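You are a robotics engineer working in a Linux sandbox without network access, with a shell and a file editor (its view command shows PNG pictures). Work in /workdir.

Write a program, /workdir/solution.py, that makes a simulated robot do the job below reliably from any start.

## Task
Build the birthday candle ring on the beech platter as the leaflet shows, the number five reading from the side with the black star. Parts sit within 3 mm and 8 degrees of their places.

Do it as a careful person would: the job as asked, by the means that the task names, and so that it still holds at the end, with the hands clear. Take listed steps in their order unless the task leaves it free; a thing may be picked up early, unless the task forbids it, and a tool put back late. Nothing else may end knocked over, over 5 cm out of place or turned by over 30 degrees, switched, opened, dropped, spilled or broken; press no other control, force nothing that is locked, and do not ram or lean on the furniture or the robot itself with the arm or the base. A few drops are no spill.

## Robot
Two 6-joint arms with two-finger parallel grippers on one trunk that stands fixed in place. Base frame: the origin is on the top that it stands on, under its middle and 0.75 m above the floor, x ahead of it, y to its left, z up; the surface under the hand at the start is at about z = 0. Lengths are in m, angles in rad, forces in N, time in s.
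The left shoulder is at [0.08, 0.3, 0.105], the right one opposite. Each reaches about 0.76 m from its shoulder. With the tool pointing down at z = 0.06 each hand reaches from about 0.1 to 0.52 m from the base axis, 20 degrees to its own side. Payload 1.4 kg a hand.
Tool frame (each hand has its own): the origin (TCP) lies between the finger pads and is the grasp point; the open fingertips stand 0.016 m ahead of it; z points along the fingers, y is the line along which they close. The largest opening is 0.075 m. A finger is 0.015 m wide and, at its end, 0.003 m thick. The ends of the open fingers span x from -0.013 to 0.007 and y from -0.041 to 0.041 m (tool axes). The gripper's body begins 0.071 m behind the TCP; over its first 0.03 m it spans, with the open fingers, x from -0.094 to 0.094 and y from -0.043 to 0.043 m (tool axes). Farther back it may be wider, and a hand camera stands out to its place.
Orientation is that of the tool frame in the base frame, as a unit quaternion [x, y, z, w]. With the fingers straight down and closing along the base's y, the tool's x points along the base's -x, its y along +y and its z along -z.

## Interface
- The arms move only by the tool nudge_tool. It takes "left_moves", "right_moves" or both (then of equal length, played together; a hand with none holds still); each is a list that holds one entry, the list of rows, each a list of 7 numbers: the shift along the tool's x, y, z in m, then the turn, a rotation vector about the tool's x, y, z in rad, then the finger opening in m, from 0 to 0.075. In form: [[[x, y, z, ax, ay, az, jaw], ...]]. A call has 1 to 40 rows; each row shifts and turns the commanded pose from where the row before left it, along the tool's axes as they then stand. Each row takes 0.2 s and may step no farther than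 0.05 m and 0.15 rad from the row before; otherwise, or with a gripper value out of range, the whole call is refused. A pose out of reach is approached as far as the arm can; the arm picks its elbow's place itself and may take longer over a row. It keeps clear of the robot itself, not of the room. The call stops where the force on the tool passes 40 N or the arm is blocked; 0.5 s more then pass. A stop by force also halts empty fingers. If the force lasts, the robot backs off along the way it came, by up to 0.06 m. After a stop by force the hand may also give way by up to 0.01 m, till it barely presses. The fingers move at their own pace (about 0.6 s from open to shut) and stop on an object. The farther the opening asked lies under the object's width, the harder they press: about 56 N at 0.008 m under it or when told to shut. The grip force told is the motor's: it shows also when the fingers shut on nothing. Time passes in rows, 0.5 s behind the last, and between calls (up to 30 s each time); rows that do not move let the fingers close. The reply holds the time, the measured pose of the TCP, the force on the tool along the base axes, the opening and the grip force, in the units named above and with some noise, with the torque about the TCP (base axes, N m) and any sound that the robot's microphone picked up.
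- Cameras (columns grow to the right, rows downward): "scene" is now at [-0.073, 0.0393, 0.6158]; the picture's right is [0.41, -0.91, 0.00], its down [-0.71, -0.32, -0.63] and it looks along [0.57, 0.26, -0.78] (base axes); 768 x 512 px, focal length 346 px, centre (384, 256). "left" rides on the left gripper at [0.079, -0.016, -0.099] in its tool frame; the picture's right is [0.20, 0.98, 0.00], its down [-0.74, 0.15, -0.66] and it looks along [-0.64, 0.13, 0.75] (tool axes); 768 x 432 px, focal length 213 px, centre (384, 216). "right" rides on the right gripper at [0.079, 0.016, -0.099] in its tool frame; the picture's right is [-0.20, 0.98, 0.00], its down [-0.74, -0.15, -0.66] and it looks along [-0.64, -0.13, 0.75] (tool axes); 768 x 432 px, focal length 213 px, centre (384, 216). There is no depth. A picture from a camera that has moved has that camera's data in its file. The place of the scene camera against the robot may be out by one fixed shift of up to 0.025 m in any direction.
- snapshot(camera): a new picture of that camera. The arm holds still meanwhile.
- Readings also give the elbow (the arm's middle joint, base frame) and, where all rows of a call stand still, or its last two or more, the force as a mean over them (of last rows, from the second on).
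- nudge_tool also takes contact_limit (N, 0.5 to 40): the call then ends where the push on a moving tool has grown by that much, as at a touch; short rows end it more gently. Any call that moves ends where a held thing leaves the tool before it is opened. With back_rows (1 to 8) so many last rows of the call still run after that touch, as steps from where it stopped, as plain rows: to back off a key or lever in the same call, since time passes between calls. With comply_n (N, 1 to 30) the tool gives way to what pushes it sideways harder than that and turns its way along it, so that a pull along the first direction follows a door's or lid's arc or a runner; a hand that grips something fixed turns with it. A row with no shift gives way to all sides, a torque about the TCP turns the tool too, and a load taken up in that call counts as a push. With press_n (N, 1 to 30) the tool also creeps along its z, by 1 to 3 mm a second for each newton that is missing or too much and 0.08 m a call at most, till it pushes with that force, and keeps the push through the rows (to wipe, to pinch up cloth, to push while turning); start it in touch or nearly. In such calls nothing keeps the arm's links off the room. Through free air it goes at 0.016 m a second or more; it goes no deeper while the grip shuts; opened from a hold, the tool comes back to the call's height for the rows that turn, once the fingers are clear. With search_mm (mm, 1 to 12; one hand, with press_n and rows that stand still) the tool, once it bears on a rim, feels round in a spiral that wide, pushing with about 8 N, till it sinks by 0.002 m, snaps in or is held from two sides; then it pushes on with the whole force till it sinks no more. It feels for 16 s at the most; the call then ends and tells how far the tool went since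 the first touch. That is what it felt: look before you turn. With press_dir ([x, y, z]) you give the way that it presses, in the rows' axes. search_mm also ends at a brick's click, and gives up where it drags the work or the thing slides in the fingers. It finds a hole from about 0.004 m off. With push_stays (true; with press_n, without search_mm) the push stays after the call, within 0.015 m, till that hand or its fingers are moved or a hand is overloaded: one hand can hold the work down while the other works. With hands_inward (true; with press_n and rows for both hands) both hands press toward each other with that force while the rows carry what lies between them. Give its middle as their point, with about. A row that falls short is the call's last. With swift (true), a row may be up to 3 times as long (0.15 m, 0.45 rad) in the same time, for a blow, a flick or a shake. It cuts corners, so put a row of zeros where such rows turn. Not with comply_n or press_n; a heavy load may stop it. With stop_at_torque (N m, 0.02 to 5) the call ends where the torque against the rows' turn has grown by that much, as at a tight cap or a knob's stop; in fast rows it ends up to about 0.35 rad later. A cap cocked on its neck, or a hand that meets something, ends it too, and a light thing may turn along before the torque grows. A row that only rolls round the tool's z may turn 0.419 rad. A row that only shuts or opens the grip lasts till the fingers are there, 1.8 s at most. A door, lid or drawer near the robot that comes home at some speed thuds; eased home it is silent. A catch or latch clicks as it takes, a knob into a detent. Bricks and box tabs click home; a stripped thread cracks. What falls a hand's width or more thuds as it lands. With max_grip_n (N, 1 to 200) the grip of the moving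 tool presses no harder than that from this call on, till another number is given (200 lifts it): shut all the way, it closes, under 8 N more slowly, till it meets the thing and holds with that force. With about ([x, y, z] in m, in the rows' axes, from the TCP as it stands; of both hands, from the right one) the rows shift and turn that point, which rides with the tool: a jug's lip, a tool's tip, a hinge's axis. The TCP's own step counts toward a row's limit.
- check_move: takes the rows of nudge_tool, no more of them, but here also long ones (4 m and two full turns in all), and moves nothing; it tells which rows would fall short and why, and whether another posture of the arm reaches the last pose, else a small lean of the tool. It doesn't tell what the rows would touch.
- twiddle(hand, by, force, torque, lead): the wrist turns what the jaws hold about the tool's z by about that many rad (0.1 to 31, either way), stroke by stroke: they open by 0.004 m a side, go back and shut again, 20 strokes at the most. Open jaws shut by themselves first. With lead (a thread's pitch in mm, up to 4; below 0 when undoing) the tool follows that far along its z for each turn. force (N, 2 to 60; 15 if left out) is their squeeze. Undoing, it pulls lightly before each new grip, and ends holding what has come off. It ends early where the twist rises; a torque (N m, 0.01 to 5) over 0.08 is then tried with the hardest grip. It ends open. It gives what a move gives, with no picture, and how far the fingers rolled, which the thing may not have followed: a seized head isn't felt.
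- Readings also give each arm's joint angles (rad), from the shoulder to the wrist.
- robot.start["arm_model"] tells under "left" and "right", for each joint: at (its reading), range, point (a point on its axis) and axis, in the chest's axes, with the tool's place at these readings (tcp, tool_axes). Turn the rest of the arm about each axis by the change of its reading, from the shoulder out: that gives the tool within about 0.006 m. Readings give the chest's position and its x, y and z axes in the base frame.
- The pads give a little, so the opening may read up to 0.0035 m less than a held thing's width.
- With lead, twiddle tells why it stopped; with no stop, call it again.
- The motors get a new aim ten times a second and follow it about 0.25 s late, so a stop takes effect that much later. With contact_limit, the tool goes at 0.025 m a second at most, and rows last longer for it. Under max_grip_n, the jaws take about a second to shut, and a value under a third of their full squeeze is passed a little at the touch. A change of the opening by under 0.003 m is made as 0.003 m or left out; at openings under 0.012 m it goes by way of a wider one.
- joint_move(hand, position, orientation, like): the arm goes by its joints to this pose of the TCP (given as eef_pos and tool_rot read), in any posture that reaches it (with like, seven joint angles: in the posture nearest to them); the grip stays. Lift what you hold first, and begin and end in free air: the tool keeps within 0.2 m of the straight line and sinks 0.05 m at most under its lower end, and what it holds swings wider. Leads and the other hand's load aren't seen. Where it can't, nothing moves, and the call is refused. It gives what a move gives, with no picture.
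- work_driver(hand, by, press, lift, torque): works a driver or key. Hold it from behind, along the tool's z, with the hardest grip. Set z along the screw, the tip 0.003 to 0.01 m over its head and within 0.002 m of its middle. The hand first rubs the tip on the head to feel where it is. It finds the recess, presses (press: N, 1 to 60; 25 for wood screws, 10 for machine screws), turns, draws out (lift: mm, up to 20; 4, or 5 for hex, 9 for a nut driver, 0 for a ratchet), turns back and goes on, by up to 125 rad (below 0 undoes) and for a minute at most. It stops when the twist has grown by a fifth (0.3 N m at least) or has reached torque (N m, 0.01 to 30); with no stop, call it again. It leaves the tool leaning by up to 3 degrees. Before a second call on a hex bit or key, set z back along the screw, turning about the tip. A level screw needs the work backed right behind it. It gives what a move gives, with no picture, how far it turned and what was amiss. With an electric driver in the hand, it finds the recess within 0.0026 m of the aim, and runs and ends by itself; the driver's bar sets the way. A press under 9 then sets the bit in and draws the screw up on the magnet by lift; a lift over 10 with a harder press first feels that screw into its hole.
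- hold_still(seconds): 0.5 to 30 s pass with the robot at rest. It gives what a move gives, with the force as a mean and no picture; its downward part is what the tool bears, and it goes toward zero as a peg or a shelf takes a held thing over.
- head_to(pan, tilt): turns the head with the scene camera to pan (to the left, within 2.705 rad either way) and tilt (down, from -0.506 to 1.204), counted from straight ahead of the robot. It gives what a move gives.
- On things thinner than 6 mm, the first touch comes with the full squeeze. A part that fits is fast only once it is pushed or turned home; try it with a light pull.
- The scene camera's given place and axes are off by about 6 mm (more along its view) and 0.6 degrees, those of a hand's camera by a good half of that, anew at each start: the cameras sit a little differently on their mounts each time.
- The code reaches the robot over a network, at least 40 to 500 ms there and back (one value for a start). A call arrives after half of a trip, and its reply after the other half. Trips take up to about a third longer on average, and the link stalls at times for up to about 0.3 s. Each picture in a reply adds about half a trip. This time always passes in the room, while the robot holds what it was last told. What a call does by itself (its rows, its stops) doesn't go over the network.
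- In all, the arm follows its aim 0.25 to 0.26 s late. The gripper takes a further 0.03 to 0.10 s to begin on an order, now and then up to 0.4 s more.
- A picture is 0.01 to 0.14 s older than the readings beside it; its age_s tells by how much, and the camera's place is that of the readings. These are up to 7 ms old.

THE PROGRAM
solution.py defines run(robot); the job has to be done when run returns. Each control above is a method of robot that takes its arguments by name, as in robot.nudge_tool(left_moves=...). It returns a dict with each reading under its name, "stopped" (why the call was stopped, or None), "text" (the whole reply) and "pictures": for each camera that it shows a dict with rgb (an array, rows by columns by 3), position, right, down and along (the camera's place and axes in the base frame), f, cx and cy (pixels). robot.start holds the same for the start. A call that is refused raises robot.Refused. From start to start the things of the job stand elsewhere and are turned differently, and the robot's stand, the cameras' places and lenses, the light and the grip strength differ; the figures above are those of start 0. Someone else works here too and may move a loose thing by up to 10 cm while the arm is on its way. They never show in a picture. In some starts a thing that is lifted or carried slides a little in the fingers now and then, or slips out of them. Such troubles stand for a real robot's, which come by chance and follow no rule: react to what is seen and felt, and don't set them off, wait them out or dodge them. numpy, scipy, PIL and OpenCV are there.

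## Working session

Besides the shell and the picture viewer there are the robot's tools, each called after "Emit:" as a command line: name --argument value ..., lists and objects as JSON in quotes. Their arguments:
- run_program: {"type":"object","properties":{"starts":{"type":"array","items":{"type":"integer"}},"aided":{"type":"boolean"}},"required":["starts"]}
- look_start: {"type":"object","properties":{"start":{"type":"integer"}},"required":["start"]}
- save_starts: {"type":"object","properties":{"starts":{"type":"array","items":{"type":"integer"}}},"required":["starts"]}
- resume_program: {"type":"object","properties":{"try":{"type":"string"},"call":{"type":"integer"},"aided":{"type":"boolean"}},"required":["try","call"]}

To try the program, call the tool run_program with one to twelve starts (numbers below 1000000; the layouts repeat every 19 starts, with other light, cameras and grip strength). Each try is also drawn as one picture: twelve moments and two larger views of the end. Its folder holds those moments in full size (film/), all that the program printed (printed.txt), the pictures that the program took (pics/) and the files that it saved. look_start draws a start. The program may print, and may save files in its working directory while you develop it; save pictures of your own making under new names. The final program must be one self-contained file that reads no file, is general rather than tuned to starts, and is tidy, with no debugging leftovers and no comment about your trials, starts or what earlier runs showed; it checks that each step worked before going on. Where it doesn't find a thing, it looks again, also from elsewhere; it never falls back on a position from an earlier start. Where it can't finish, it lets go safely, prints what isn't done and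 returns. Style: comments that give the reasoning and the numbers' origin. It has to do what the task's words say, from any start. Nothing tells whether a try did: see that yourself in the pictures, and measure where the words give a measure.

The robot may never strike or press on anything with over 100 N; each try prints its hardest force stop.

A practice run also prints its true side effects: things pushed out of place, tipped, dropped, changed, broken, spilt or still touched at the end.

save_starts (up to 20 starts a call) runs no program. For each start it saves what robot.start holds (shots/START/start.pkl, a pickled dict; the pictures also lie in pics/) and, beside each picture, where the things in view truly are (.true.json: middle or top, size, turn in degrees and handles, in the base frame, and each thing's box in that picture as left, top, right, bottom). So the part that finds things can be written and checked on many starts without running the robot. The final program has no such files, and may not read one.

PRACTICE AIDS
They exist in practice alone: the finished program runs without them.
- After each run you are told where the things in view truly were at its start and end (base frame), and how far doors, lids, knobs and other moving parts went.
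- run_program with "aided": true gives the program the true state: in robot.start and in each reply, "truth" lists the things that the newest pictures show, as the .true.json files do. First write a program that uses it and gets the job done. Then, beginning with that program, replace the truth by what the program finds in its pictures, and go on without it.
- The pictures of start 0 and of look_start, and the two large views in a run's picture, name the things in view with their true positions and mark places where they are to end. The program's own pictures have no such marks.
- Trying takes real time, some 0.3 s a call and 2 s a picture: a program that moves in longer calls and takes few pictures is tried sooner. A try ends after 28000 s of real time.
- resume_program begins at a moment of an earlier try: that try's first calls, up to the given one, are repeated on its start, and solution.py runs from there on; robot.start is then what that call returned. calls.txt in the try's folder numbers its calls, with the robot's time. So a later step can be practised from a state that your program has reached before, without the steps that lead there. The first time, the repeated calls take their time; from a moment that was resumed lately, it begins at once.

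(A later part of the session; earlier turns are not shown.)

```bash
cd /workdir && ls && wc src/*.py && ls runs | tail
```

```text
cache
dev
pics
runs
shots
solution.py
src
start0
v
   168    861   6322 src/10_kin.py
   195   1138   9550 src/20_shapes.py
   266   2150  14917 src/30_models.py
   220   1696  13064 src/40_vision.py
   262   1943  14716 src/45_finding.py
    84    574   4246 src/50_calibration.py
   233   1553  12942 src/60_arm.py
   294   1905  16616 src/65_cell.py
   149   1382   9253 src/70_planning.py
   419   2657  21361 src/80_handling.py
    11     38    356 src/90_run.py
  2301  15897 123343 total
019_start101
019_start102
019_start95
019_start98
020_start95
021_start101
022_start102
022_start114
022_start121
022_start95
```

```bash
cd /workdir && cat src/80_handling.py
```

```text
# ======================================================================================
# Taking a part and putting it in. Part, hole and fingers are measured in one picture from
# close by, so that the errors of the camera's own pose drop out.
# ======================================================================================

GRIP_FORCE, WAX_GRIP_FORCE = 60, 35   # N: a hard grip keeps a tall part from pivoting; wax gets less
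SEEK_FORCE, SEAT_FORCE, FIRM_FORCE = 7, 14, 27   # N: to find the hole, to seat a part, for a tight fit (up to 25 N)
HOVER = 1.5 * MM      # over the rim: so low that the way down adds little error
CARRY_HEIGHT = 0.025  # over a part's seat: clear of the deepest hole (16 mm) and of a neighbouring quarter (18 mm)


def measure(cell, part, view):
    """Fits a loose part anew. If it isn't where it was, it is struck off."""
    if part in cell.parts:
        others, best = [body for body in cell.bodies() if body is not part], None
        for T in either_end(part.kind, part.pose):
            for reaches in ((3, 2.5), (8, 6, 4, 3)):
                trial = Part(part.kind, T)
                support = refit(trial, [view], others, reaches).support
                if best is None or support > best[0] + 0.1:   # it takes a clearly better fit to overturn what is known
                    best = support, trial
        # From close by, a true fit has a support of 0.65 or more; pale wax has less, and its colour has to vouch for it.
        if best[0] > 0.55 or part.kind is CANDLE and best[0] > (0.25 if presence(best[1], view, others)[1] > 0.4 else 0.45):
            part.pose = best[1].pose
            return
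        cell.lose(part)
    raise Trouble(f"the {part.kind.name} isn't where it was")


def in_axes(R, shift, turning):
    """trust_of for standard deviations that are given in the axes R."""
    both = np.kron(np.eye(2), R)
    return both @ trust_of(shift, turning) @ both.T


def set_grip(arm, T):
    arm.held.pose, arm.grip = T, inv(arm.tool) @ T


class GripFit:
    """Fits a held part. The flat pads centre it and square it, unless it is a curved quarter; it can only shift
    between them and pivot about their closing line. Known edges are passed over, or a stem would be mistaken
    for the hole that is made for it."""

    def __init__(self, cell, arm, view, standing):
        self.arm, self.others = arm, [body for body in cell.bodies() if body is not arm.held]
        self.spot = pose(arm.plan.spot)
        self.pinch = arm.plan.hold @ self.spot   # the point between the pads, in the part's frame
        big = arm.held.kind in QUARTERS          # perspective tells these parts' distance, and so their height
        self.free, self.at_height = np.array([1, big, 1, big, 1, big], bool), standing and not big
        known = [view.edges_of(body, self.others, 1) for body in self.others]
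        points, directions = finger_edges(view.mount, view.gap, 1 * MM)
        known.append((apply(arm.tool, points), directions @ arm.tool[:3, :3].T))
        self.view = view.ignoring(*(np.vstack(column) for column in zip(*known)))
        self.unmoved = self.near(arm.held.pose, *((1, 1, (3,) + FINE) if standing or big else (0.2, 0.3, FINE[1:])))

    def near(self, T, shift, pivot, reaches, move=np.zeros(6)):
        """The fit within about `shift` mm and `pivot` degrees of the pose T, moved by a step in the tool's axes."""
        tool = self.arm.tool
        centre = tool @ nudged(self.spot, (step_to(self.spot, inv(tool) @ T @ self.pinch) + move) * self.free)
        points, directions = self.view.edges_of(Part(self.arm.held.kind, centre @ inv(self.pinch)), self.others, 1.5)
        trust = in_axes(tool[:3, :3], np.where(self.free[:3], shift, 0.3), np.where(self.free[3:], pivot, 0.4))
        trust[2, 2] += self.at_height / (0.2 * MM) ** 2
        # Neighbouring edge points err alike, so a picture is worth about 25 of them; fewer than that tell nothing.
        fit = Fit([(self.view, points, directions)] * (len(points) >= 25), centre, centre, trust * len(points) / 25, reaches)
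        fit.pose = fit.pose @ inv(self.pinch)
        return fit

    def merit(self, fit):
        """The share of matched edges, with no credit for a pose that hides the weak ones, less what it takes
        to believe in so large a change: 0.1 for 15 mm or 40 degrees."""
        change = step_to(self.arm.held.pose @ self.pinch, fit.pose @ self.pinch)
        doubt = 0.1 * min(size(change[:3]) / (15 * MM) + size(change[3:]) / (40 * DEG), 1.5)
        return fit.support * min(fit.count / max(self.unmoved.count, 1), 1) - doubt

    def nearby(self):
        return self.near(self.arm.held.pose, 2, 2, (4, 3) + FINE)

    def anywhere(self):
        """The best fit if the part may have slid, up or more likely down, and pivoted."""
        part, down = self.arm.held, -self.arm.tool[2, :3]
        fits = [self.near(T, 4, 8, COARSE[1:], np.r_[slide * MM * down, 0, pivot * DEG, 0])
                for T in either_end(part.kind, part.pose) for slide in range(-5, 16, 5) for pivot in range(-45, 46, 15)]
        return max((self.near(fit.pose, 2, 4, (3,) + FINE) for fit in sorted(fits, key=self.merit)[-6:]), key=self.merit)


def measure_held(cell, arm, view, standing=False, searching=False):
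    """One camera tells distance badly. So the grip is measured well only while the part stands at a known
    height; in the air it is merely trimmed, unless a search shows that the part has clearly moved."""
    fitter = GripFit(cell, arm, view, standing)
    fit = fitter.unmoved
    for search in (fitter.nearby, fitter.anywhere) * searching:
        other = search() if fit.count and fit.support < 0.75 else fit
        if other.support > 0.45 and fitter.merit(other) > fitter.merit(fit) + 0.1:
            fit = other
    if fit.support > 0.25 or not fit.count:
        set_grip(arm, fit.pose)
    return fit.support


def measure_carrier(cell, place, view):
    """Fits the platter, and then the quarter or cup that the part goes into."""
    if place.on is None:
        return
    if not cell.track_platter([view]):
        raise Trouble("the platter isn't where it was")
    if place.on.part is None:
        raise Trouble(f"the {place.on.name} isn't in its place")
    if place.on.part is not cell.platter:
        cell.track(place.on.part, [view], (0.5, FINE[1:]))


def grasp(cell, plan, tool):
    """Goes down from over the part to this pose of the tool, closes, and measures how the part sits in the hand."""
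    arm, part, start = plan.arm, plan.part, plan.part.pose
    arm.settle(shifted(tool, way_out(tool, part.kind, start)), 1.5 * MM)
    arm.feel(tool)
    arm.settle(tool, 0.8 * MM)
    arm.shut(WAX_GRIP_FORCE if part.kind is CANDLE else GRIP_FORCE)
    if not -4.5 * MM < arm.gap - plan.width < 2.5 * MM:
        arm.open(plan.width + PLAY)
        arm.slide(shifted(tool, way_out(tool, part.kind, start)))
        raise Trouble(f"the fingers didn't close on the {part.kind.name} as they should")
    arm.held, arm.plan, arm.jaw = part, plan, plan.width
    set_grip(arm, start)
    view = cell.look(arm)
    set_grip(arm, start)   # anew, as the picture has told better where the tool is
    measure_held(cell, arm, view, standing=True, searching=True)


def take(cell, plan):
    arm, part, kind = plan.arm, plan.part, plan.part.kind
    cell.turn_to(arm)
    part.pose, arm.jaw, arm.target = plan.start, plan.width + PLAY, plan.start @ plan.hold
    arm.travel(arm.joints(shifted(arm.target, way_out(arm.target, kind, part.pose))), arm.joints(arm.target))
    measure(cell, part, cell.look(arm))
    moved, tool = step_to(plan.start, part.pose), part.pose @ plan.hold
    if cell.lost or size(moved[:3]) > 6 * MM or size(moved[3:]) > 10 * DEG or \
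            tool_costs(arm, tool[None], arm.jaw, kind, part.pose, cell.obstacles(part), LAST_SLACK)[0] == np.inf:
        raise Trouble("things lie otherwise than they seemed")
    plan.start = part.pose
    grasp(cell, plan, tool)
    if arm.slide(shifted(arm.tool, CARRY_HEIGHT * UP), 0.006):
        raise Trouble(f"the {kind.name} doesn't come up")


def best_spin(cell, arm, place):
    """The cost and pose of the held part's best way to stand in the place, with the grip as it truly is."""
    poses = place.pose @ place.kind.spins
    costs = tool_costs(arm, poses @ inv(arm.grip), arm.jaw + PLAY, place.kind, poses[0], cell.obstacles(), LAST_SLACK)
    return costs.min(), poses[costs.argmin()]


def seen_pose(cell, part, guesses, views, least_support):
    """Where the pictures show a part that should stand in its hole at one of the guesses; None if they
    don't, or show it upside down."""
    others, trust = [body for body in cell.bodies() if body is not part], trust_of((0.3, 0.3, 3), (1, 1, 4))
    fits = [max((fit_part(Part(part.kind, T), views, others, trust, (4, 3) + FINE) for T in poses), key=lambda fit: fit.support)
            for poses in zip(*(either_end(part.kind, T) for T in guesses))]
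    if fits[0].support > max(least_support, fits[-1].support - 0.03):
        floor = min(T[2, 3] for T in guesses)   # it can't be lower than that, though one picture may make it seem so
        return shifted(fits[0].pose, max(floor - fits[0].pose[2, 3], 0) * UP)


class Insertion:
    """Puts the held part in a place."""

    def __init__(self, cell, arm, place):
        self.cell, self.arm, self.place, self.part, self.spin = cell, arm, place, arm.held, None

    @property
    def home(self):
        return self.place.kind.alike(self.place.pose, self.spin)

    @property
    def height(self):
        return self.part.pose[2, 3] - self.home[2, 3]

    def tool_at(self, height, aside=np.zeros(3)):
        return shifted(self.home, height * UP + aside) @ inv(self.arm.grip)

    def feet(self):
        """The two ends of what has to go in, in the tool's frame."""
        half = self.part.shape.high[1] / 2 * (self.part.kind.turns == 1)
        return apply(self.arm.grip, np.array([(0, half, 0), (0, -half, 0)]))

    def look(self, searching):
        view = self.cell.look(self.arm)
        measure_held(self.cell, self.arm, view, searching=searching)
        measure_carrier(self.cell, self.place, view)

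    def approach(self):
        """To just over the rim, by way of a stop higher up that shows whether the part has slid on the way.
        A quarter comes down 4 mm outside its place, as there are only 2 mm between it and its neighbours."""
        arm = self.arm
        aside = self.place.pose[:3, 0] * 4 * MM * (self.place.kind in QUARTERS and self.place.depth > 0)
        for _ in range(3):
            cost, self.spin = best_spin(self.cell, arm, self.place)
            if cost == np.inf:
                raise Trouble(f"the {self.part.kind.name} can't be put down as it is held")
            arm.target = self.tool_at(0)
            arm.travel(arm.joints(self.tool_at(CARRY_HEIGHT, aside)), arm.joints(arm.target))
            grip = arm.grip
            self.look(searching=True)
            slid = step_to(grip, arm.grip)
            if size(slid[:3]) < 2 * MM and size(slid[3:]) < 3 * DEG:
                break
        arm.settle(self.tool_at(CARRY_HEIGHT, aside), 1 * MM, self.feet())
        arm.feel(self.tool_at(self.place.depth + 2 * HOVER, aside))

    def aim(self, aside):
        """Moves and looks in turn until the picture shows the foot over the hole, which has about 0.4 mm of
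        play. A small move is good to about as much."""
        for _ in range(3):
            self.arm.settle(self.tool_at(self.place.depth + HOVER, aside), 0.35 * MM, self.feet())
            self.look(searching=False)   # this close to the hole, the foot's outline can't be told from the rim
            if self.arm.miss(self.tool_at(self.height, aside), self.feet()) < (0.55 if self.place.depth else 2) * MM:
                return

    @property
    def has_entered(self):
        """A foot that is thought to be up to 3 mm in may still stand on the rim."""
        return self.height < max(self.place.depth - 4 * MM, 2.5 * MM)

    def sink(self, force):
        """Presses down until the part sinks no more."""
        for _ in range(4):
            before = self.height
            self.arm.press(force, 6)
            if self.height < 0 or before - self.height < 0.7 * MM:
                return

    def learn_from_rim(self):
        """While the foot stands on the rim, its height is known. That settles what one camera tells badly,
        the distance: the part is shifted along the line of sight to that height and fitted there."""
        arm, view = self.arm, self.cell.look(self.arm)
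        measure_carrier(self.cell, self.place, view)
        if self.part.kind not in QUARTERS:
            sight = self.part.pose[:3, 3] - view.eye
            set_grip(arm, shifted(self.part.pose, sight * np.clip(self.place.depth - self.height, -4 * MM, 4 * MM) / sight[2]))
        measure_held(self.cell, arm, view, standing=True)

    def drive_home(self):
        """Presses harder on a part that has entered, and returns that force. The wrist is soft, so a tipped
        hand also pushes sideways: it presses no harder than needed."""
        tipped, force = tilt_of(self.arm.tool) < 155 * DEG, SEEK_FORCE
        for harder in (SEAT_FORCE,) if tipped else (SEAT_FORCE, FIRM_FORCE):
            if self.height > 1 * MM or force == SEEK_FORCE and not tipped:
                force = harder
                self.sink(force)
        return force

    def push(self, insist):
        """Presses down, gently until the part has entered; returns whether it has.
        insist: with a good aim, press harder on the rim as well."""
        force = SEEK_FORCE
        self.sink(force)
        if self.place.depth and not self.has_entered:
            self.learn_from_rim()
            if insist and self.arm.miss(self.tool_at(self.height), self.feet()) < 0.6 * MM:
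                force = SEAT_FORCE
                self.sink(force)
        if self.place.depth and self.has_entered:
            force = max(force, self.drive_home())
        self.arm.ease(force)
        # To come down beside the hole, a part has to be 16 mm or more aside; less is a pivot between the pads.
        return self.has_entered and self.arm.miss(self.tool_at(self.height), self.feet()) < 10 * MM

    def lift_to(self, height):
        self.arm.slide(shifted(self.arm.tool, (height - self.height) * UP), 0.004)

    def run(self):
        for attempt in range(10):
            try:
                self.approach()
                # If true aim doesn't do it, the aim goes round the hole in a widening spiral.
                self.aim(0.4 * MM * np.sqrt(max(attempt - 2, 0)) * turn(2, 2.4 * attempt)[:, 0])
            except Contact:
                if attempt > 2:
                    raise
                if self.place.depth or not attempt:   # a flat top that is met again just where it was has been reached
                    self.lift_to(CARRY_HEIGHT + 5 * MM)
                    continue
            if self.push(attempt > 2) or not self.place.depth:
                return self.release()
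            self.lift_to(CARRY_HEIGHT)
        raise Trouble(f"the {self.part.kind.name} doesn't go in")

    def release(self):
        """Lets go, draws back and sees whether the part stands in the place; if that isn't sure, it is struck
        off. A part that has jammed half way squares itself when let go, and is taken again and pressed home."""
        cell, arm, place, part = self.cell, self.arm, self.place, self.part
        try:
            for attempt in range(3):
                proud = self.height if self.height > 2 * MM else 0
                arm.open(arm.jaw + PLAY)
                part.pose = self.home
                arm.slide(shifted(arm.tool, way_out(arm.tool, part.kind, shifted(part.pose, proud * UP))), 0.008)
                view = cell.look(arm)
                if place not in cell.places:
                    return measure(cell, part, view)
                measure_carrier(cell, place, view)
                part.pose = self.home
                # From close by, a seated part has a support of 0.6 or more; chance likenesses stay under 0.5.
                seen = seen_pose(cell, part, [shifted(self.home, h * UP) for h in {0, proud / 2, proud}], [view], 0.5)
                if part not in cell.parts or seen is None:
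                    break
                if place.takes(seen):
                    part.pose = fit_part(part, [view], cell.bodies(), trust_of((0.7, 0.7, 0.1), (0.2, 0.2, 3)), FINE).pose
                    place.part, part.place = part, place
                    return
                if attempt == 2 or seen[2, 3] < self.home[2, 3] + 1.5 * MM:
                    break
                part.pose = seen
                grasp(cell, arm.plan, seen @ inv(arm.grip))
                self.sink(SEEK_FORCE)
                arm.ease(self.drive_home())
            raise Trouble("it isn't seen to stand as it should")
        except Trouble:
            if not arm.held:
                cell.lose(part)
            raise


def let_go(cell, arm):
    """Frees a hand after trouble: a held part goes back to where it was or to another resting place,
    and failing that is set down just where it is."""
    part = arm.held
    if part:
        places = [(0, resting_place(part.kind, arm.plan.start))] + resting_places(cell, part, cell.obstacles())
        for _, place in sorted(((cost + best_spin(cell, arm, place)[0], place) for cost, place in places), key=lambda p: p[0])[:3]:
            if arm.held:
                with suppress(Trouble):
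                    arm.rise()
                    Insertion(cell, arm, place).run()
    if arm.held:
        with suppress(Trouble):
            arm.press(SEEK_FORCE, 30)
            arm.ease(SEEK_FORCE)
        cell.lose(part)
    if arm.squeezing:
        arm.open(arm.jaw + PLAY)
    arm.rise()


# ======================================================================================
# The job
# ======================================================================================

def cheapest(cell, parts, place, without=(), **options):
    plans = [plan_move(cell, part, place, cell.obstacles(part, *without), **options) for part in parts]
    return min((plan for plan in plans if plan), key=lambda plan: plan.cost, default=None)


def choose(cell, place):
    """The next move toward filling the place: of the handiest part of its kind, or of a part that is in the way."""
    loose = [part for part in cell.parts if not part.place]
    skin = apply(place.pose, place.kind.skin)
    blocking = [part for part in loose if part.distance(skin, 0.01).min() < 2 * MM]
    fitting = [part for part in loose if part.kind is place.kind and all(other is part for other in blocking)]
    plan = cheapest(cell, fitting, place, detours=False)
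    if not plan or plan.cost > 2 * REGRASP_COST + 1:
        plan = cheapest(cell, fitting, place) or cheapest(cell, fitting, place, slack=MORE_SLACK)
    if not plan and not blocking:   # the fewest of the nearest parts without which there would be a way
        ends = [place.pose[:3, 3]] + [part.middle for part in fitting]
        near = sorted((part for part in loose if part not in fitting), key=lambda part: size(ends - part.middle).min())
        blocking = next((near[:count][::-1] for count in (1, 2, 3, 4)
                         if cheapest(cell, fitting, place, near[:count], slack=MORE_SLACK)), [])
    for part in blocking:
        plan = plan or cheapest(cell, [part], None) or cheapest(cell, [part], None, slack=MORE_SLACK)
    if not plan:
        for part in fitting + blocking:   # they may lie otherwise than they seem
            cell.lose(part)
        raise Trouble(f"the hands can't get at the {place.kind.name}")
    return plan


def fill(cell, place):
    """One attempt at one move toward filling the place."""
    cell.working.target = np.eye(4)
    try:
        if cell.lost or not any(part.kind is place.kind and not part.place for part in cell.parts):
            return cell.search()
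        plan = choose(cell, place)
        take(cell, plan)
        Insertion(cell, plan.arm, plan.place).run()
    except Trouble as trouble:
        print(f"{place.name}: {trouble}")
        cell.working.mishaps.append((cell.working.target, trouble.penalty))
        let_go(cell, cell.working)


def inspect(cell):
    """Looks at the finished ring from three sides and strikes off what isn't seen in its place."""
    cell.working.rise()
    views = cell.look_round(cell.working, 1.0 * (size((GROUND - cell.platter.middle)[:, :2]) < 0.12), 3)
    if not cell.track_platter(views):
        raise Trouble("the ring can't be checked")
    for place in cell.places:
        if place.part:
            seen = seen_pose(cell, place.part, [place.part.pose], views, 0.35)
            if seen is None or not place.takes(seen):
                cell.lose(place.part)


def build(cell):
    """Fills the places in their order, going back to any whose part has come out again."""
    attempts = {place: 0 for place in cell.places}
    cell.find_kit()
    while True:
        if all(place.part for place in cell.places):
            inspect(cell)
        place = next((place for place in cell.places if not place.part), None)
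        if place is None or attempts[place] == 12:
            return
        attempts[place] += 1
        fill(cell, place)
```

```bash
cd /workdir && cat src/65_cell.py src/90_run.py
```

```text
# ======================================================================================
# The workplace: what is known of it, and looking at it
# ======================================================================================

# The back of a chair stands beyond the board's left end. Until they are found, the leaflet counts as a wall
# behind the board and the dish as a block along its right end.
CHAIR = Body(Shape([Prism(box(-330, 500, 425, 800), 0, 140)], spacing=0.05), np.eye(4))
UNSEEN_LEAFLET = Body(LEAFLET, level(0.17, -0.05))
UNSEEN_DISH = Body(Shape([Prism(box(-120, 400, -800, -360), 0, 70)], spacing=0.05), np.eye(4))
ARM_NOISE = np.linalg.inv(trust_of(0.8, 0.3))   # what the calibration leaves unexplained from pose to pose
# Where parts may lie: on and around the board.
GROUND = np.mgrid[-0.28:0.2:0.04, -0.38:0.4:0.04, 0.02:0.03].reshape(3, -1).T


def board_in(view):
    """The board's pose, but for a half turn: the wood-coloured rectangle in a top view made from the picture."""
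    cell, corner = 0.005, np.array([-0.2, -0.8])
    ground = np.concatenate([np.stack(np.mgrid[:200, :380], -1) * cell + corner, np.full((200, 380, 1), BOARD_TOP * MM)], -1)
    red, green, blue = np.moveaxis(np.log(view.sample(view.rgb, view.project(ground)) + 4.0), -1, 0)
    seen = view.shows(ground.reshape(-1, 3)).reshape(red.shape)
    warm, yellow = (c - np.median(c[seen]) for c in (red - green, green - blue))   # most of the room is grey
    wood = (warm > 0.05) & (warm < 0.4) & (yellow > 0.2) & (yellow < 0.9)
    votes, best = (np.where(wood, 1.0, -0.5) * seen).astype(np.float32), None
    offsets = np.stack(np.mgrid[-80:81, -80:81], -1) * cell
    half, middle = (BOARD.shape.high - BOARD.shape.low)[:2] / 2, BOARD.shape.middle * (1, 1, 0)
    for yaw in np.arange(-90, 90, 2) * DEG:
        outside = (np.abs(offsets @ turn(2, yaw)[:2, :2]) - half).max(-1)
        scores = cv2.filter2D(votes, -1, np.where(outside < 0, 1.0, -1.0 * (outside < 0.03)), borderType=cv2.BORDER_CONSTANT)
        if best is None or scores.max() > best[0]:
            best = scores.max(), corner + cell * np.array(np.unravel_index(scores.argmax(), scores.shape)), yaw
    return [level(*best[1], 0, best[2] + half_turn) @ pose(-middle) for half_turn in (0, np.pi)]


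class Cell:
    def __init__(self, robot):
        self.robot = robot
        self.base = self.stand = np.eye(4)   # the robot's place as the head's camera tells it, and as the hands' do
        self.arms = [Arm(self, hand) for hand in HANDS]
        self.platter = Body(PLATTER, np.eye(4))
        self.places, self.parts, self.lost = leaflet_steps(self.platter), [], []
        self.floor = TALLEST   # while parts are being looked for, the hands stay above them all
        self.leaflet, self.dish, self.working = UNSEEN_LEAFLET, UNSEEN_DISH, None
        self.rng = np.random.default_rng(0)
        for arm in self.arms:
            arm.read(robot.start)
            arm.first_q = arm.q

    def handicap(self, arm):
        """Changing arms takes time, and more so the first time."""
        return 0 if arm is self.working else 0.5 if arm.pictures else 1.5

    def call(self, control, **arguments):
        reply = getattr(self.robot, control)(**arguments)
        for arm in self.arms:
            arm.read(reply)
            if arm.held:
                arm.held.pose = arm.tool @ arm.grip
        return reply

    def bodies(self):
        return [BOARD, self.platter, *self.parts]

    def obstacles(self, *without):
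        held = [arm.held for arm in self.arms]
        fixed = [BOARD, self.platter, CHAIR, self.dish, self.leaflet, Body(TRUNK, self.stand)]
        return [body for body in fixed + self.parts if body not in without and body not in held]

    def clearance(self, balls, bodies):
        """The room left by each of a stack of sets of balls."""
        centres, radii = balls[..., :3].reshape(-1, 3), balls[..., 3].ravel()
        room = np.minimum(centres[:, 2] - radii - self.floor, FAR)
        for body in bodies:
            corners = apply(body.pose, np.array(np.meshgrid(*zip(body.shape.low, body.shape.high))).reshape(3, -1).T)
            near = np.flatnonzero(centres[:, 2] - radii < corners[:, 2].max() + FAR)
            for axis in (1, 0):
                beyond = np.abs(centres[near, axis] - corners[:, axis].mean()) - np.ptp(corners[:, axis]) / 2
                near = near[beyond < radii[near] + FAR]
            if len(near):
                room[near] = np.minimum(room[near], body.distance(centres[near], radii[near].max() + FAR) - radii[near])
        return room.reshape(balls.shape[:-1]).min(-1)

    def robot_balls(self, looking=None):
        """What hides things from the head's camera, or from that of the arm `looking`."""
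        balls = []
        for arm in self.arms:
            links, hand = arm.balls(arm.q, arm.gap)
            balls += links[:3] if arm is looking else [*links, hand[::6] + (0, 0, 0, 0.004), hand[-len(PALM_BALLS) - 1:]]
        return np.vstack(balls)

    def locate(self, view, covariance, good_enough):
        """Locates the view's camera. Loose parts are less well known than the board and what is built on it,
        so they serve only where little else is seen."""
        bodies, marks = self.bodies(), [BOARD, *self.riders(self.platter)]
        if sum(len(view.edges_of(mark, bodies, 3)[0]) for mark in marks) < 300:
            marks = [body for body in bodies if all(body is not arm.held for arm in self.arms)]
        return locate_camera(view, marks, bodies, covariance, good_enough)

    def find_kit(self):
        """Folds both arms away from the table, then finds the board with the head's camera, turning the head if need be."""
        for arm in self.arms:
            folded = PARKED[arm.hand] * (0, 1, 1, 1, 1, 1)
            arm.send(tool_pose(arm.hand, arm.path([arm.q, folded, PARKED[arm.hand]], 0.024)))
        for pan in (None, 0.0, 0.8, -0.8):
            if pan is not None:
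                self.call("head_to", pan=pan, tilt=1.0)
            picture = self.robot.snapshot(camera="scene")["pictures"]["scene"]
            camera, balls, found = camera_of(picture), self.robot_balls(), []
            for board in board_in(View(picture, camera, balls)):
                view = View(picture, inv(board) @ camera, moved_balls(inv(board), balls))
                found.append((self.locate(view, np.linalg.inv(trust_of(12, 1)), 0.6), view))
            fit, view = max(found, key=lambda pair: pair[0].support)
            if fit.support > 0.53 and fit.count > 300:
                self.base = self.stand = view.camera @ inv(camera)
                for arm in self.arms:
                    arm.calibration = Calibration(arm.hand, self.base)
                self.working = min(self.arms, key=lambda arm: size(apply(self.base, ARM_BASE[arm.hand])))
                return
        raise Trouble("the board with the platter isn't to be seen")

    def look_from_head(self):
        picture = self.robot.snapshot(camera="scene")["pictures"]["scene"]
        view = View(picture, self.base @ camera_of(picture), self.robot_balls())
        view.located = self.locate(view, np.linalg.inv(trust_of(12, 0.8)), 0.6).support > 0.45
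        view.colours = Colours(view, self.bodies(), np.zeros(2))
        return view

    def look(self, arm):
        """A picture from the arm's camera, with that camera located. It trims the arm's pose and calibration,
        and parts that it shows to be gone are struck off."""
        picture = self.robot.snapshot(camera=arm.hand)["pictures"][arm.hand]
        calibration = arm.calibration
        arm.read_joints(joints_for(arm.hand, camera_of(picture) @ inv(MOUNT[arm.hand])))
        expected, rates = calibration.expect(lambda: calibration.camera(arm.q))
        view = View(picture, expected, self.robot_balls(arm), calibration.mount(), arm.gap)
        known, covariance = arm.pictures > 2, rates @ calibration.covariance @ rates.T + 4 * ARM_NOISE
        fit = self.locate(view, covariance, 0.5 if known else 0.65)
        view.located = fit.support > 0.4 and fit.count > (150 if known else 300)
        if view.located:
            calibration.learn(expected, rates, fit.pose, ARM_NOISE + 9 * np.linalg.inv(fit.information + np.eye(6)))
            arm.pictures += 1
            if known:
                arm.trim = step_to(calibration.frames(arm.q)[-1], view.camera @ inv(calibration.mount()))
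        else:
            view.camera = arm.tool @ calibration.mount()
        if arm.held:
            arm.held.pose = arm.tool @ arm.grip
        view.mount, view.colours = calibration.mount(), Colours(view, self.bodies(), arm.cast)
        arm.cast = view.colours.cast
        for part in [part for part in self.parts if view.located and part is not arm.held]:
            sight, paint = presence(part, view, self.bodies())
            if sight > 0.5 and paint < 0.15 and fit_part(part, [view], self.bodies(), SEATED, FINE).support < 0.25:
                self.lose(part)
        return view

    def riders(self, body):
        """The body and all that has been put on it."""
        above = [place.part for place in self.places if place.part and place.on.part is body]
        return [body] + [rider for part in above for rider in self.riders(part)]

    def track(self, body, views, *searches):
        """Fits the platter, a quarter or a cup, with what stands on it; if the fit is good, moves them all and
        returns True. searches: (shift in mm that is to be expected, reaches); a later one has to fit clearly better."""
        group = self.riders(body)
        sights = [(view, *view.edges_of(member, self.bodies())) for view in views for member in group]
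        fits = [Fit(sights, body.pose, body.pose, trust_of((shift, shift, 0.02), (0.02, 0.02, shift / 2)), reaches)
                for shift, reaches in searches]
        fit = fits[np.argmax([fit.support - 0.05 * k for k, fit in enumerate(fits)])]
        if fit.support > 0.35:
            move = level(*fit.pose[:2, 3], body.pose[2, 3], yaw_of(fit.pose)) @ np.linalg.inv(body.pose)
            for member in group:
                member.pose = move @ member.pose
        return fit.support > 0.35

    def track_platter(self, views):
        return self.track(self.platter, views, (1, (3,) + FINE), (10, COARSE + FINE))

    def lose(self, part):
        """Strikes off a part whose pose is no longer known, and what stood on it."""
        if part in self.parts:
            self.parts.remove(part)
            self.lost.append(part)
        for rider in self.riders(part)[1:]:
            self.lose(rider)
        if part.place:
            part.place.part = part.place = None

    def learn_mount(self, arm, views):
        """The fingers' outlines show how the camera sits on the hand."""
        nominal, calibration = MOUNT[arm.hand], arm.calibration
        sights = [(View({"rgb": v.rgb, "f": v.f, "cx": v.centre[0] + 0.5, "cy": v.centre[1] + 0.5}, nominal),
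                   *finger_edges(nominal, v.gap, 2.5 * MM)) for v in views]
        fit = Fit(sights, nominal, nominal, trust_of(3, 0.3) * len(views), (6, 5, 4, 3) + FINE)
        if fit.support > 0.4:
            expected, rates = calibration.expect(calibration.mount)
            noise = np.linalg.inv(fit.information / len(views) + np.eye(6)) + np.linalg.inv(trust_of(0.2, 0.03))
            calibration.learn(expected, rates, nominal @ inv(fit.pose) @ nominal, noise)

    def look_at(self, arm, points, weights, earlier):
        """Takes the arm to where its camera sees the most of the weighted points, from near by, from another
        side than the earlier views and with enough of the kit in the picture to locate it, and looks."""
        q = self.rng.uniform((-2, -0.9, 0.9, 0.5, -0.7, -1.9), (2, 1.0, 2.6, 1.48, 0.7, 1.9), (6000, 6))
        tools = arm.calibration.frames(q)[-1]
        lowest = 0.11 if arm.pictures > 2 else 0.14   # uncalibrated, the tool may be 25 mm off
        usable = (tools[:, 2, 3] > lowest) & (tools[:, 2, 3] < 0.22) & (tilt_of(tools) > 130 * DEG)
        q, cameras = q[usable], tools[usable] @ MOUNT[arm.hand]

        def worth(points):
            """1 for a point seen steeply from 0.25 m or less, falling off beyond; 0 behind the hand or outside."""
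            x, y, z = np.moveaxis(apply(inv(cameras), points), -1, 0)
            seen = (np.abs(x) < 1.5 * z) & (np.abs(y) < 0.9 * z) & ((y < -0.25 * z) | (np.abs(x) > 0.85 * z))
            distance = size(np.stack([x, y, z], -1))
            return seen * np.minimum(0.25 / distance, 1) ** 2 * np.minimum(1.25 * cameras[:, 2, 3:] / distance, 1)

        kit = worth(np.r_[BOARD.shape.points, PLATTER.points][::60]).mean(1)
        merit = worth(points) @ weights * np.minimum(kit / 0.3, 1) ** 2 * (1 - 0.05 * np.abs(q - arm.q).max(1))
        for view in earlier:
            merit *= 1 - 0.6 * np.exp(-(size(cameras[:, :3, 3] - view.eye) / 0.1) ** 2)
        q = q[np.argsort(-merit)[:150]]
        for goal in q[arm.clearance(q, arm.jaw, self.obstacles(), arm.load()) > 0.015][:3]:
            try:
                arm.travel(goal)
                return self.look(arm)
            except Trouble:
                continue
        raise Trouble("no place to look from")

    def look_round(self, arm, weights, count):
        """Located views of the ground; its weights fall where it has been seen well."""
        views = []
        while sum(view.located for view in views) < count and len(views) < count + 3:
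            views.append(self.look_at(arm, GROUND, weights, views))
            weights *= 1 - 0.8 * views[-1].shows(GROUND) * sharpness(views[-1], GROUND)
        return [view for view in views if view.located]

    def turn_to(self, arm, weights=None):
        """Parks the other arm. If this one hasn't worked yet, it is calibrated by looking round; returns those views."""
        if arm is not self.working:
            self.working.travel(PARKED[self.working.hand])
            self.working = arm
        if arm.pictures > 3:
            return []
        arm.jaw = OPEN
        views = self.look_round(arm, np.ones(len(GROUND)) if weights is None else weights, 5)
        if len(views) < 4:
            raise Trouble(f"the {arm.hand} camera can't make out the board")
        self.learn_mount(arm, views)
        if not arm.other.pictures:
            self.stand = arm.calibration.stand(arm.first_q)
            arm.other.calibration = Calibration(arm.other.hand, self.stand)
        return views

    def missing(self):
        kinds = [place.kind for place in self.places]
        for part in self.parts:
            kinds.remove(part.kind)
        return kinds

    def search(self):
        """Looks round, first where parts were last seen and then wherever little has been seen, until all are found."""
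        self.working.rise()
        self.floor, votes = TALLEST, Votes({kind.paint for kind in self.missing()})
        weights = 0.1 + np.max([size(GROUND - part.middle) < 0.13 for part in self.lost] + [0 * GROUND[:, 0]], 0)
        try:
            for attempt in range(5):
                arm = self.working
                if attempt:
                    arm = max(self.arms, key=lambda arm: weights @ np.exp(-size(GROUND - apply(self.base, ARM_BASE[arm.hand])) / 0.2))
                views = self.turn_to(arm, weights) + self.look_round(arm, weights, 3) + [self.look_from_head()]
                for view in views:
                    if view.located:
                        votes.add(view)
                self.track_platter(votes.views)
                if self.leaflet is UNSEEN_LEAFLET:
                    self.leaflet = find_leaflet(votes.views) or UNSEEN_LEAFLET
                if self.dish is UNSEEN_DISH:
                    self.dish = find_dish(votes.views) or UNSEEN_DISH
                for kind in dict.fromkeys(self.missing()):
                    if kind.paint in votes.sums:
                        self.find(kind, votes)
                if not any(kind.paint in votes.sums for kind in self.missing()):
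                    break
        finally:
            self.floor, self.lost = 0, []

    def find(self, kind, votes):
        places = [place for place in self.places if place.kind is kind and place.is_open]
        seats = [(place.pose, 0.5) for place in places if self.lost] + [(seat, 0.35) for seat in kind.seats if kind.turns > 2]
        for part in votes.find(kind, self.missing().count(kind), self.bodies(), seats):
            self.parts.append(part)
            for place in places:
                if place.takes(part.pose):
                    place.part, part.place = part, place


def run(robot):
    cell = Cell(robot)
    try:
        build(cell)
        cell.working.travel(PARKED[cell.working.hand])
    except (Trouble, robot.Refused) as trouble:
        print("stopped:", trouble)
    undone = [place.name for place in cell.places if not place.part]
    print("not done: " + ", ".join(undone) if undone else "the ring is built")
```

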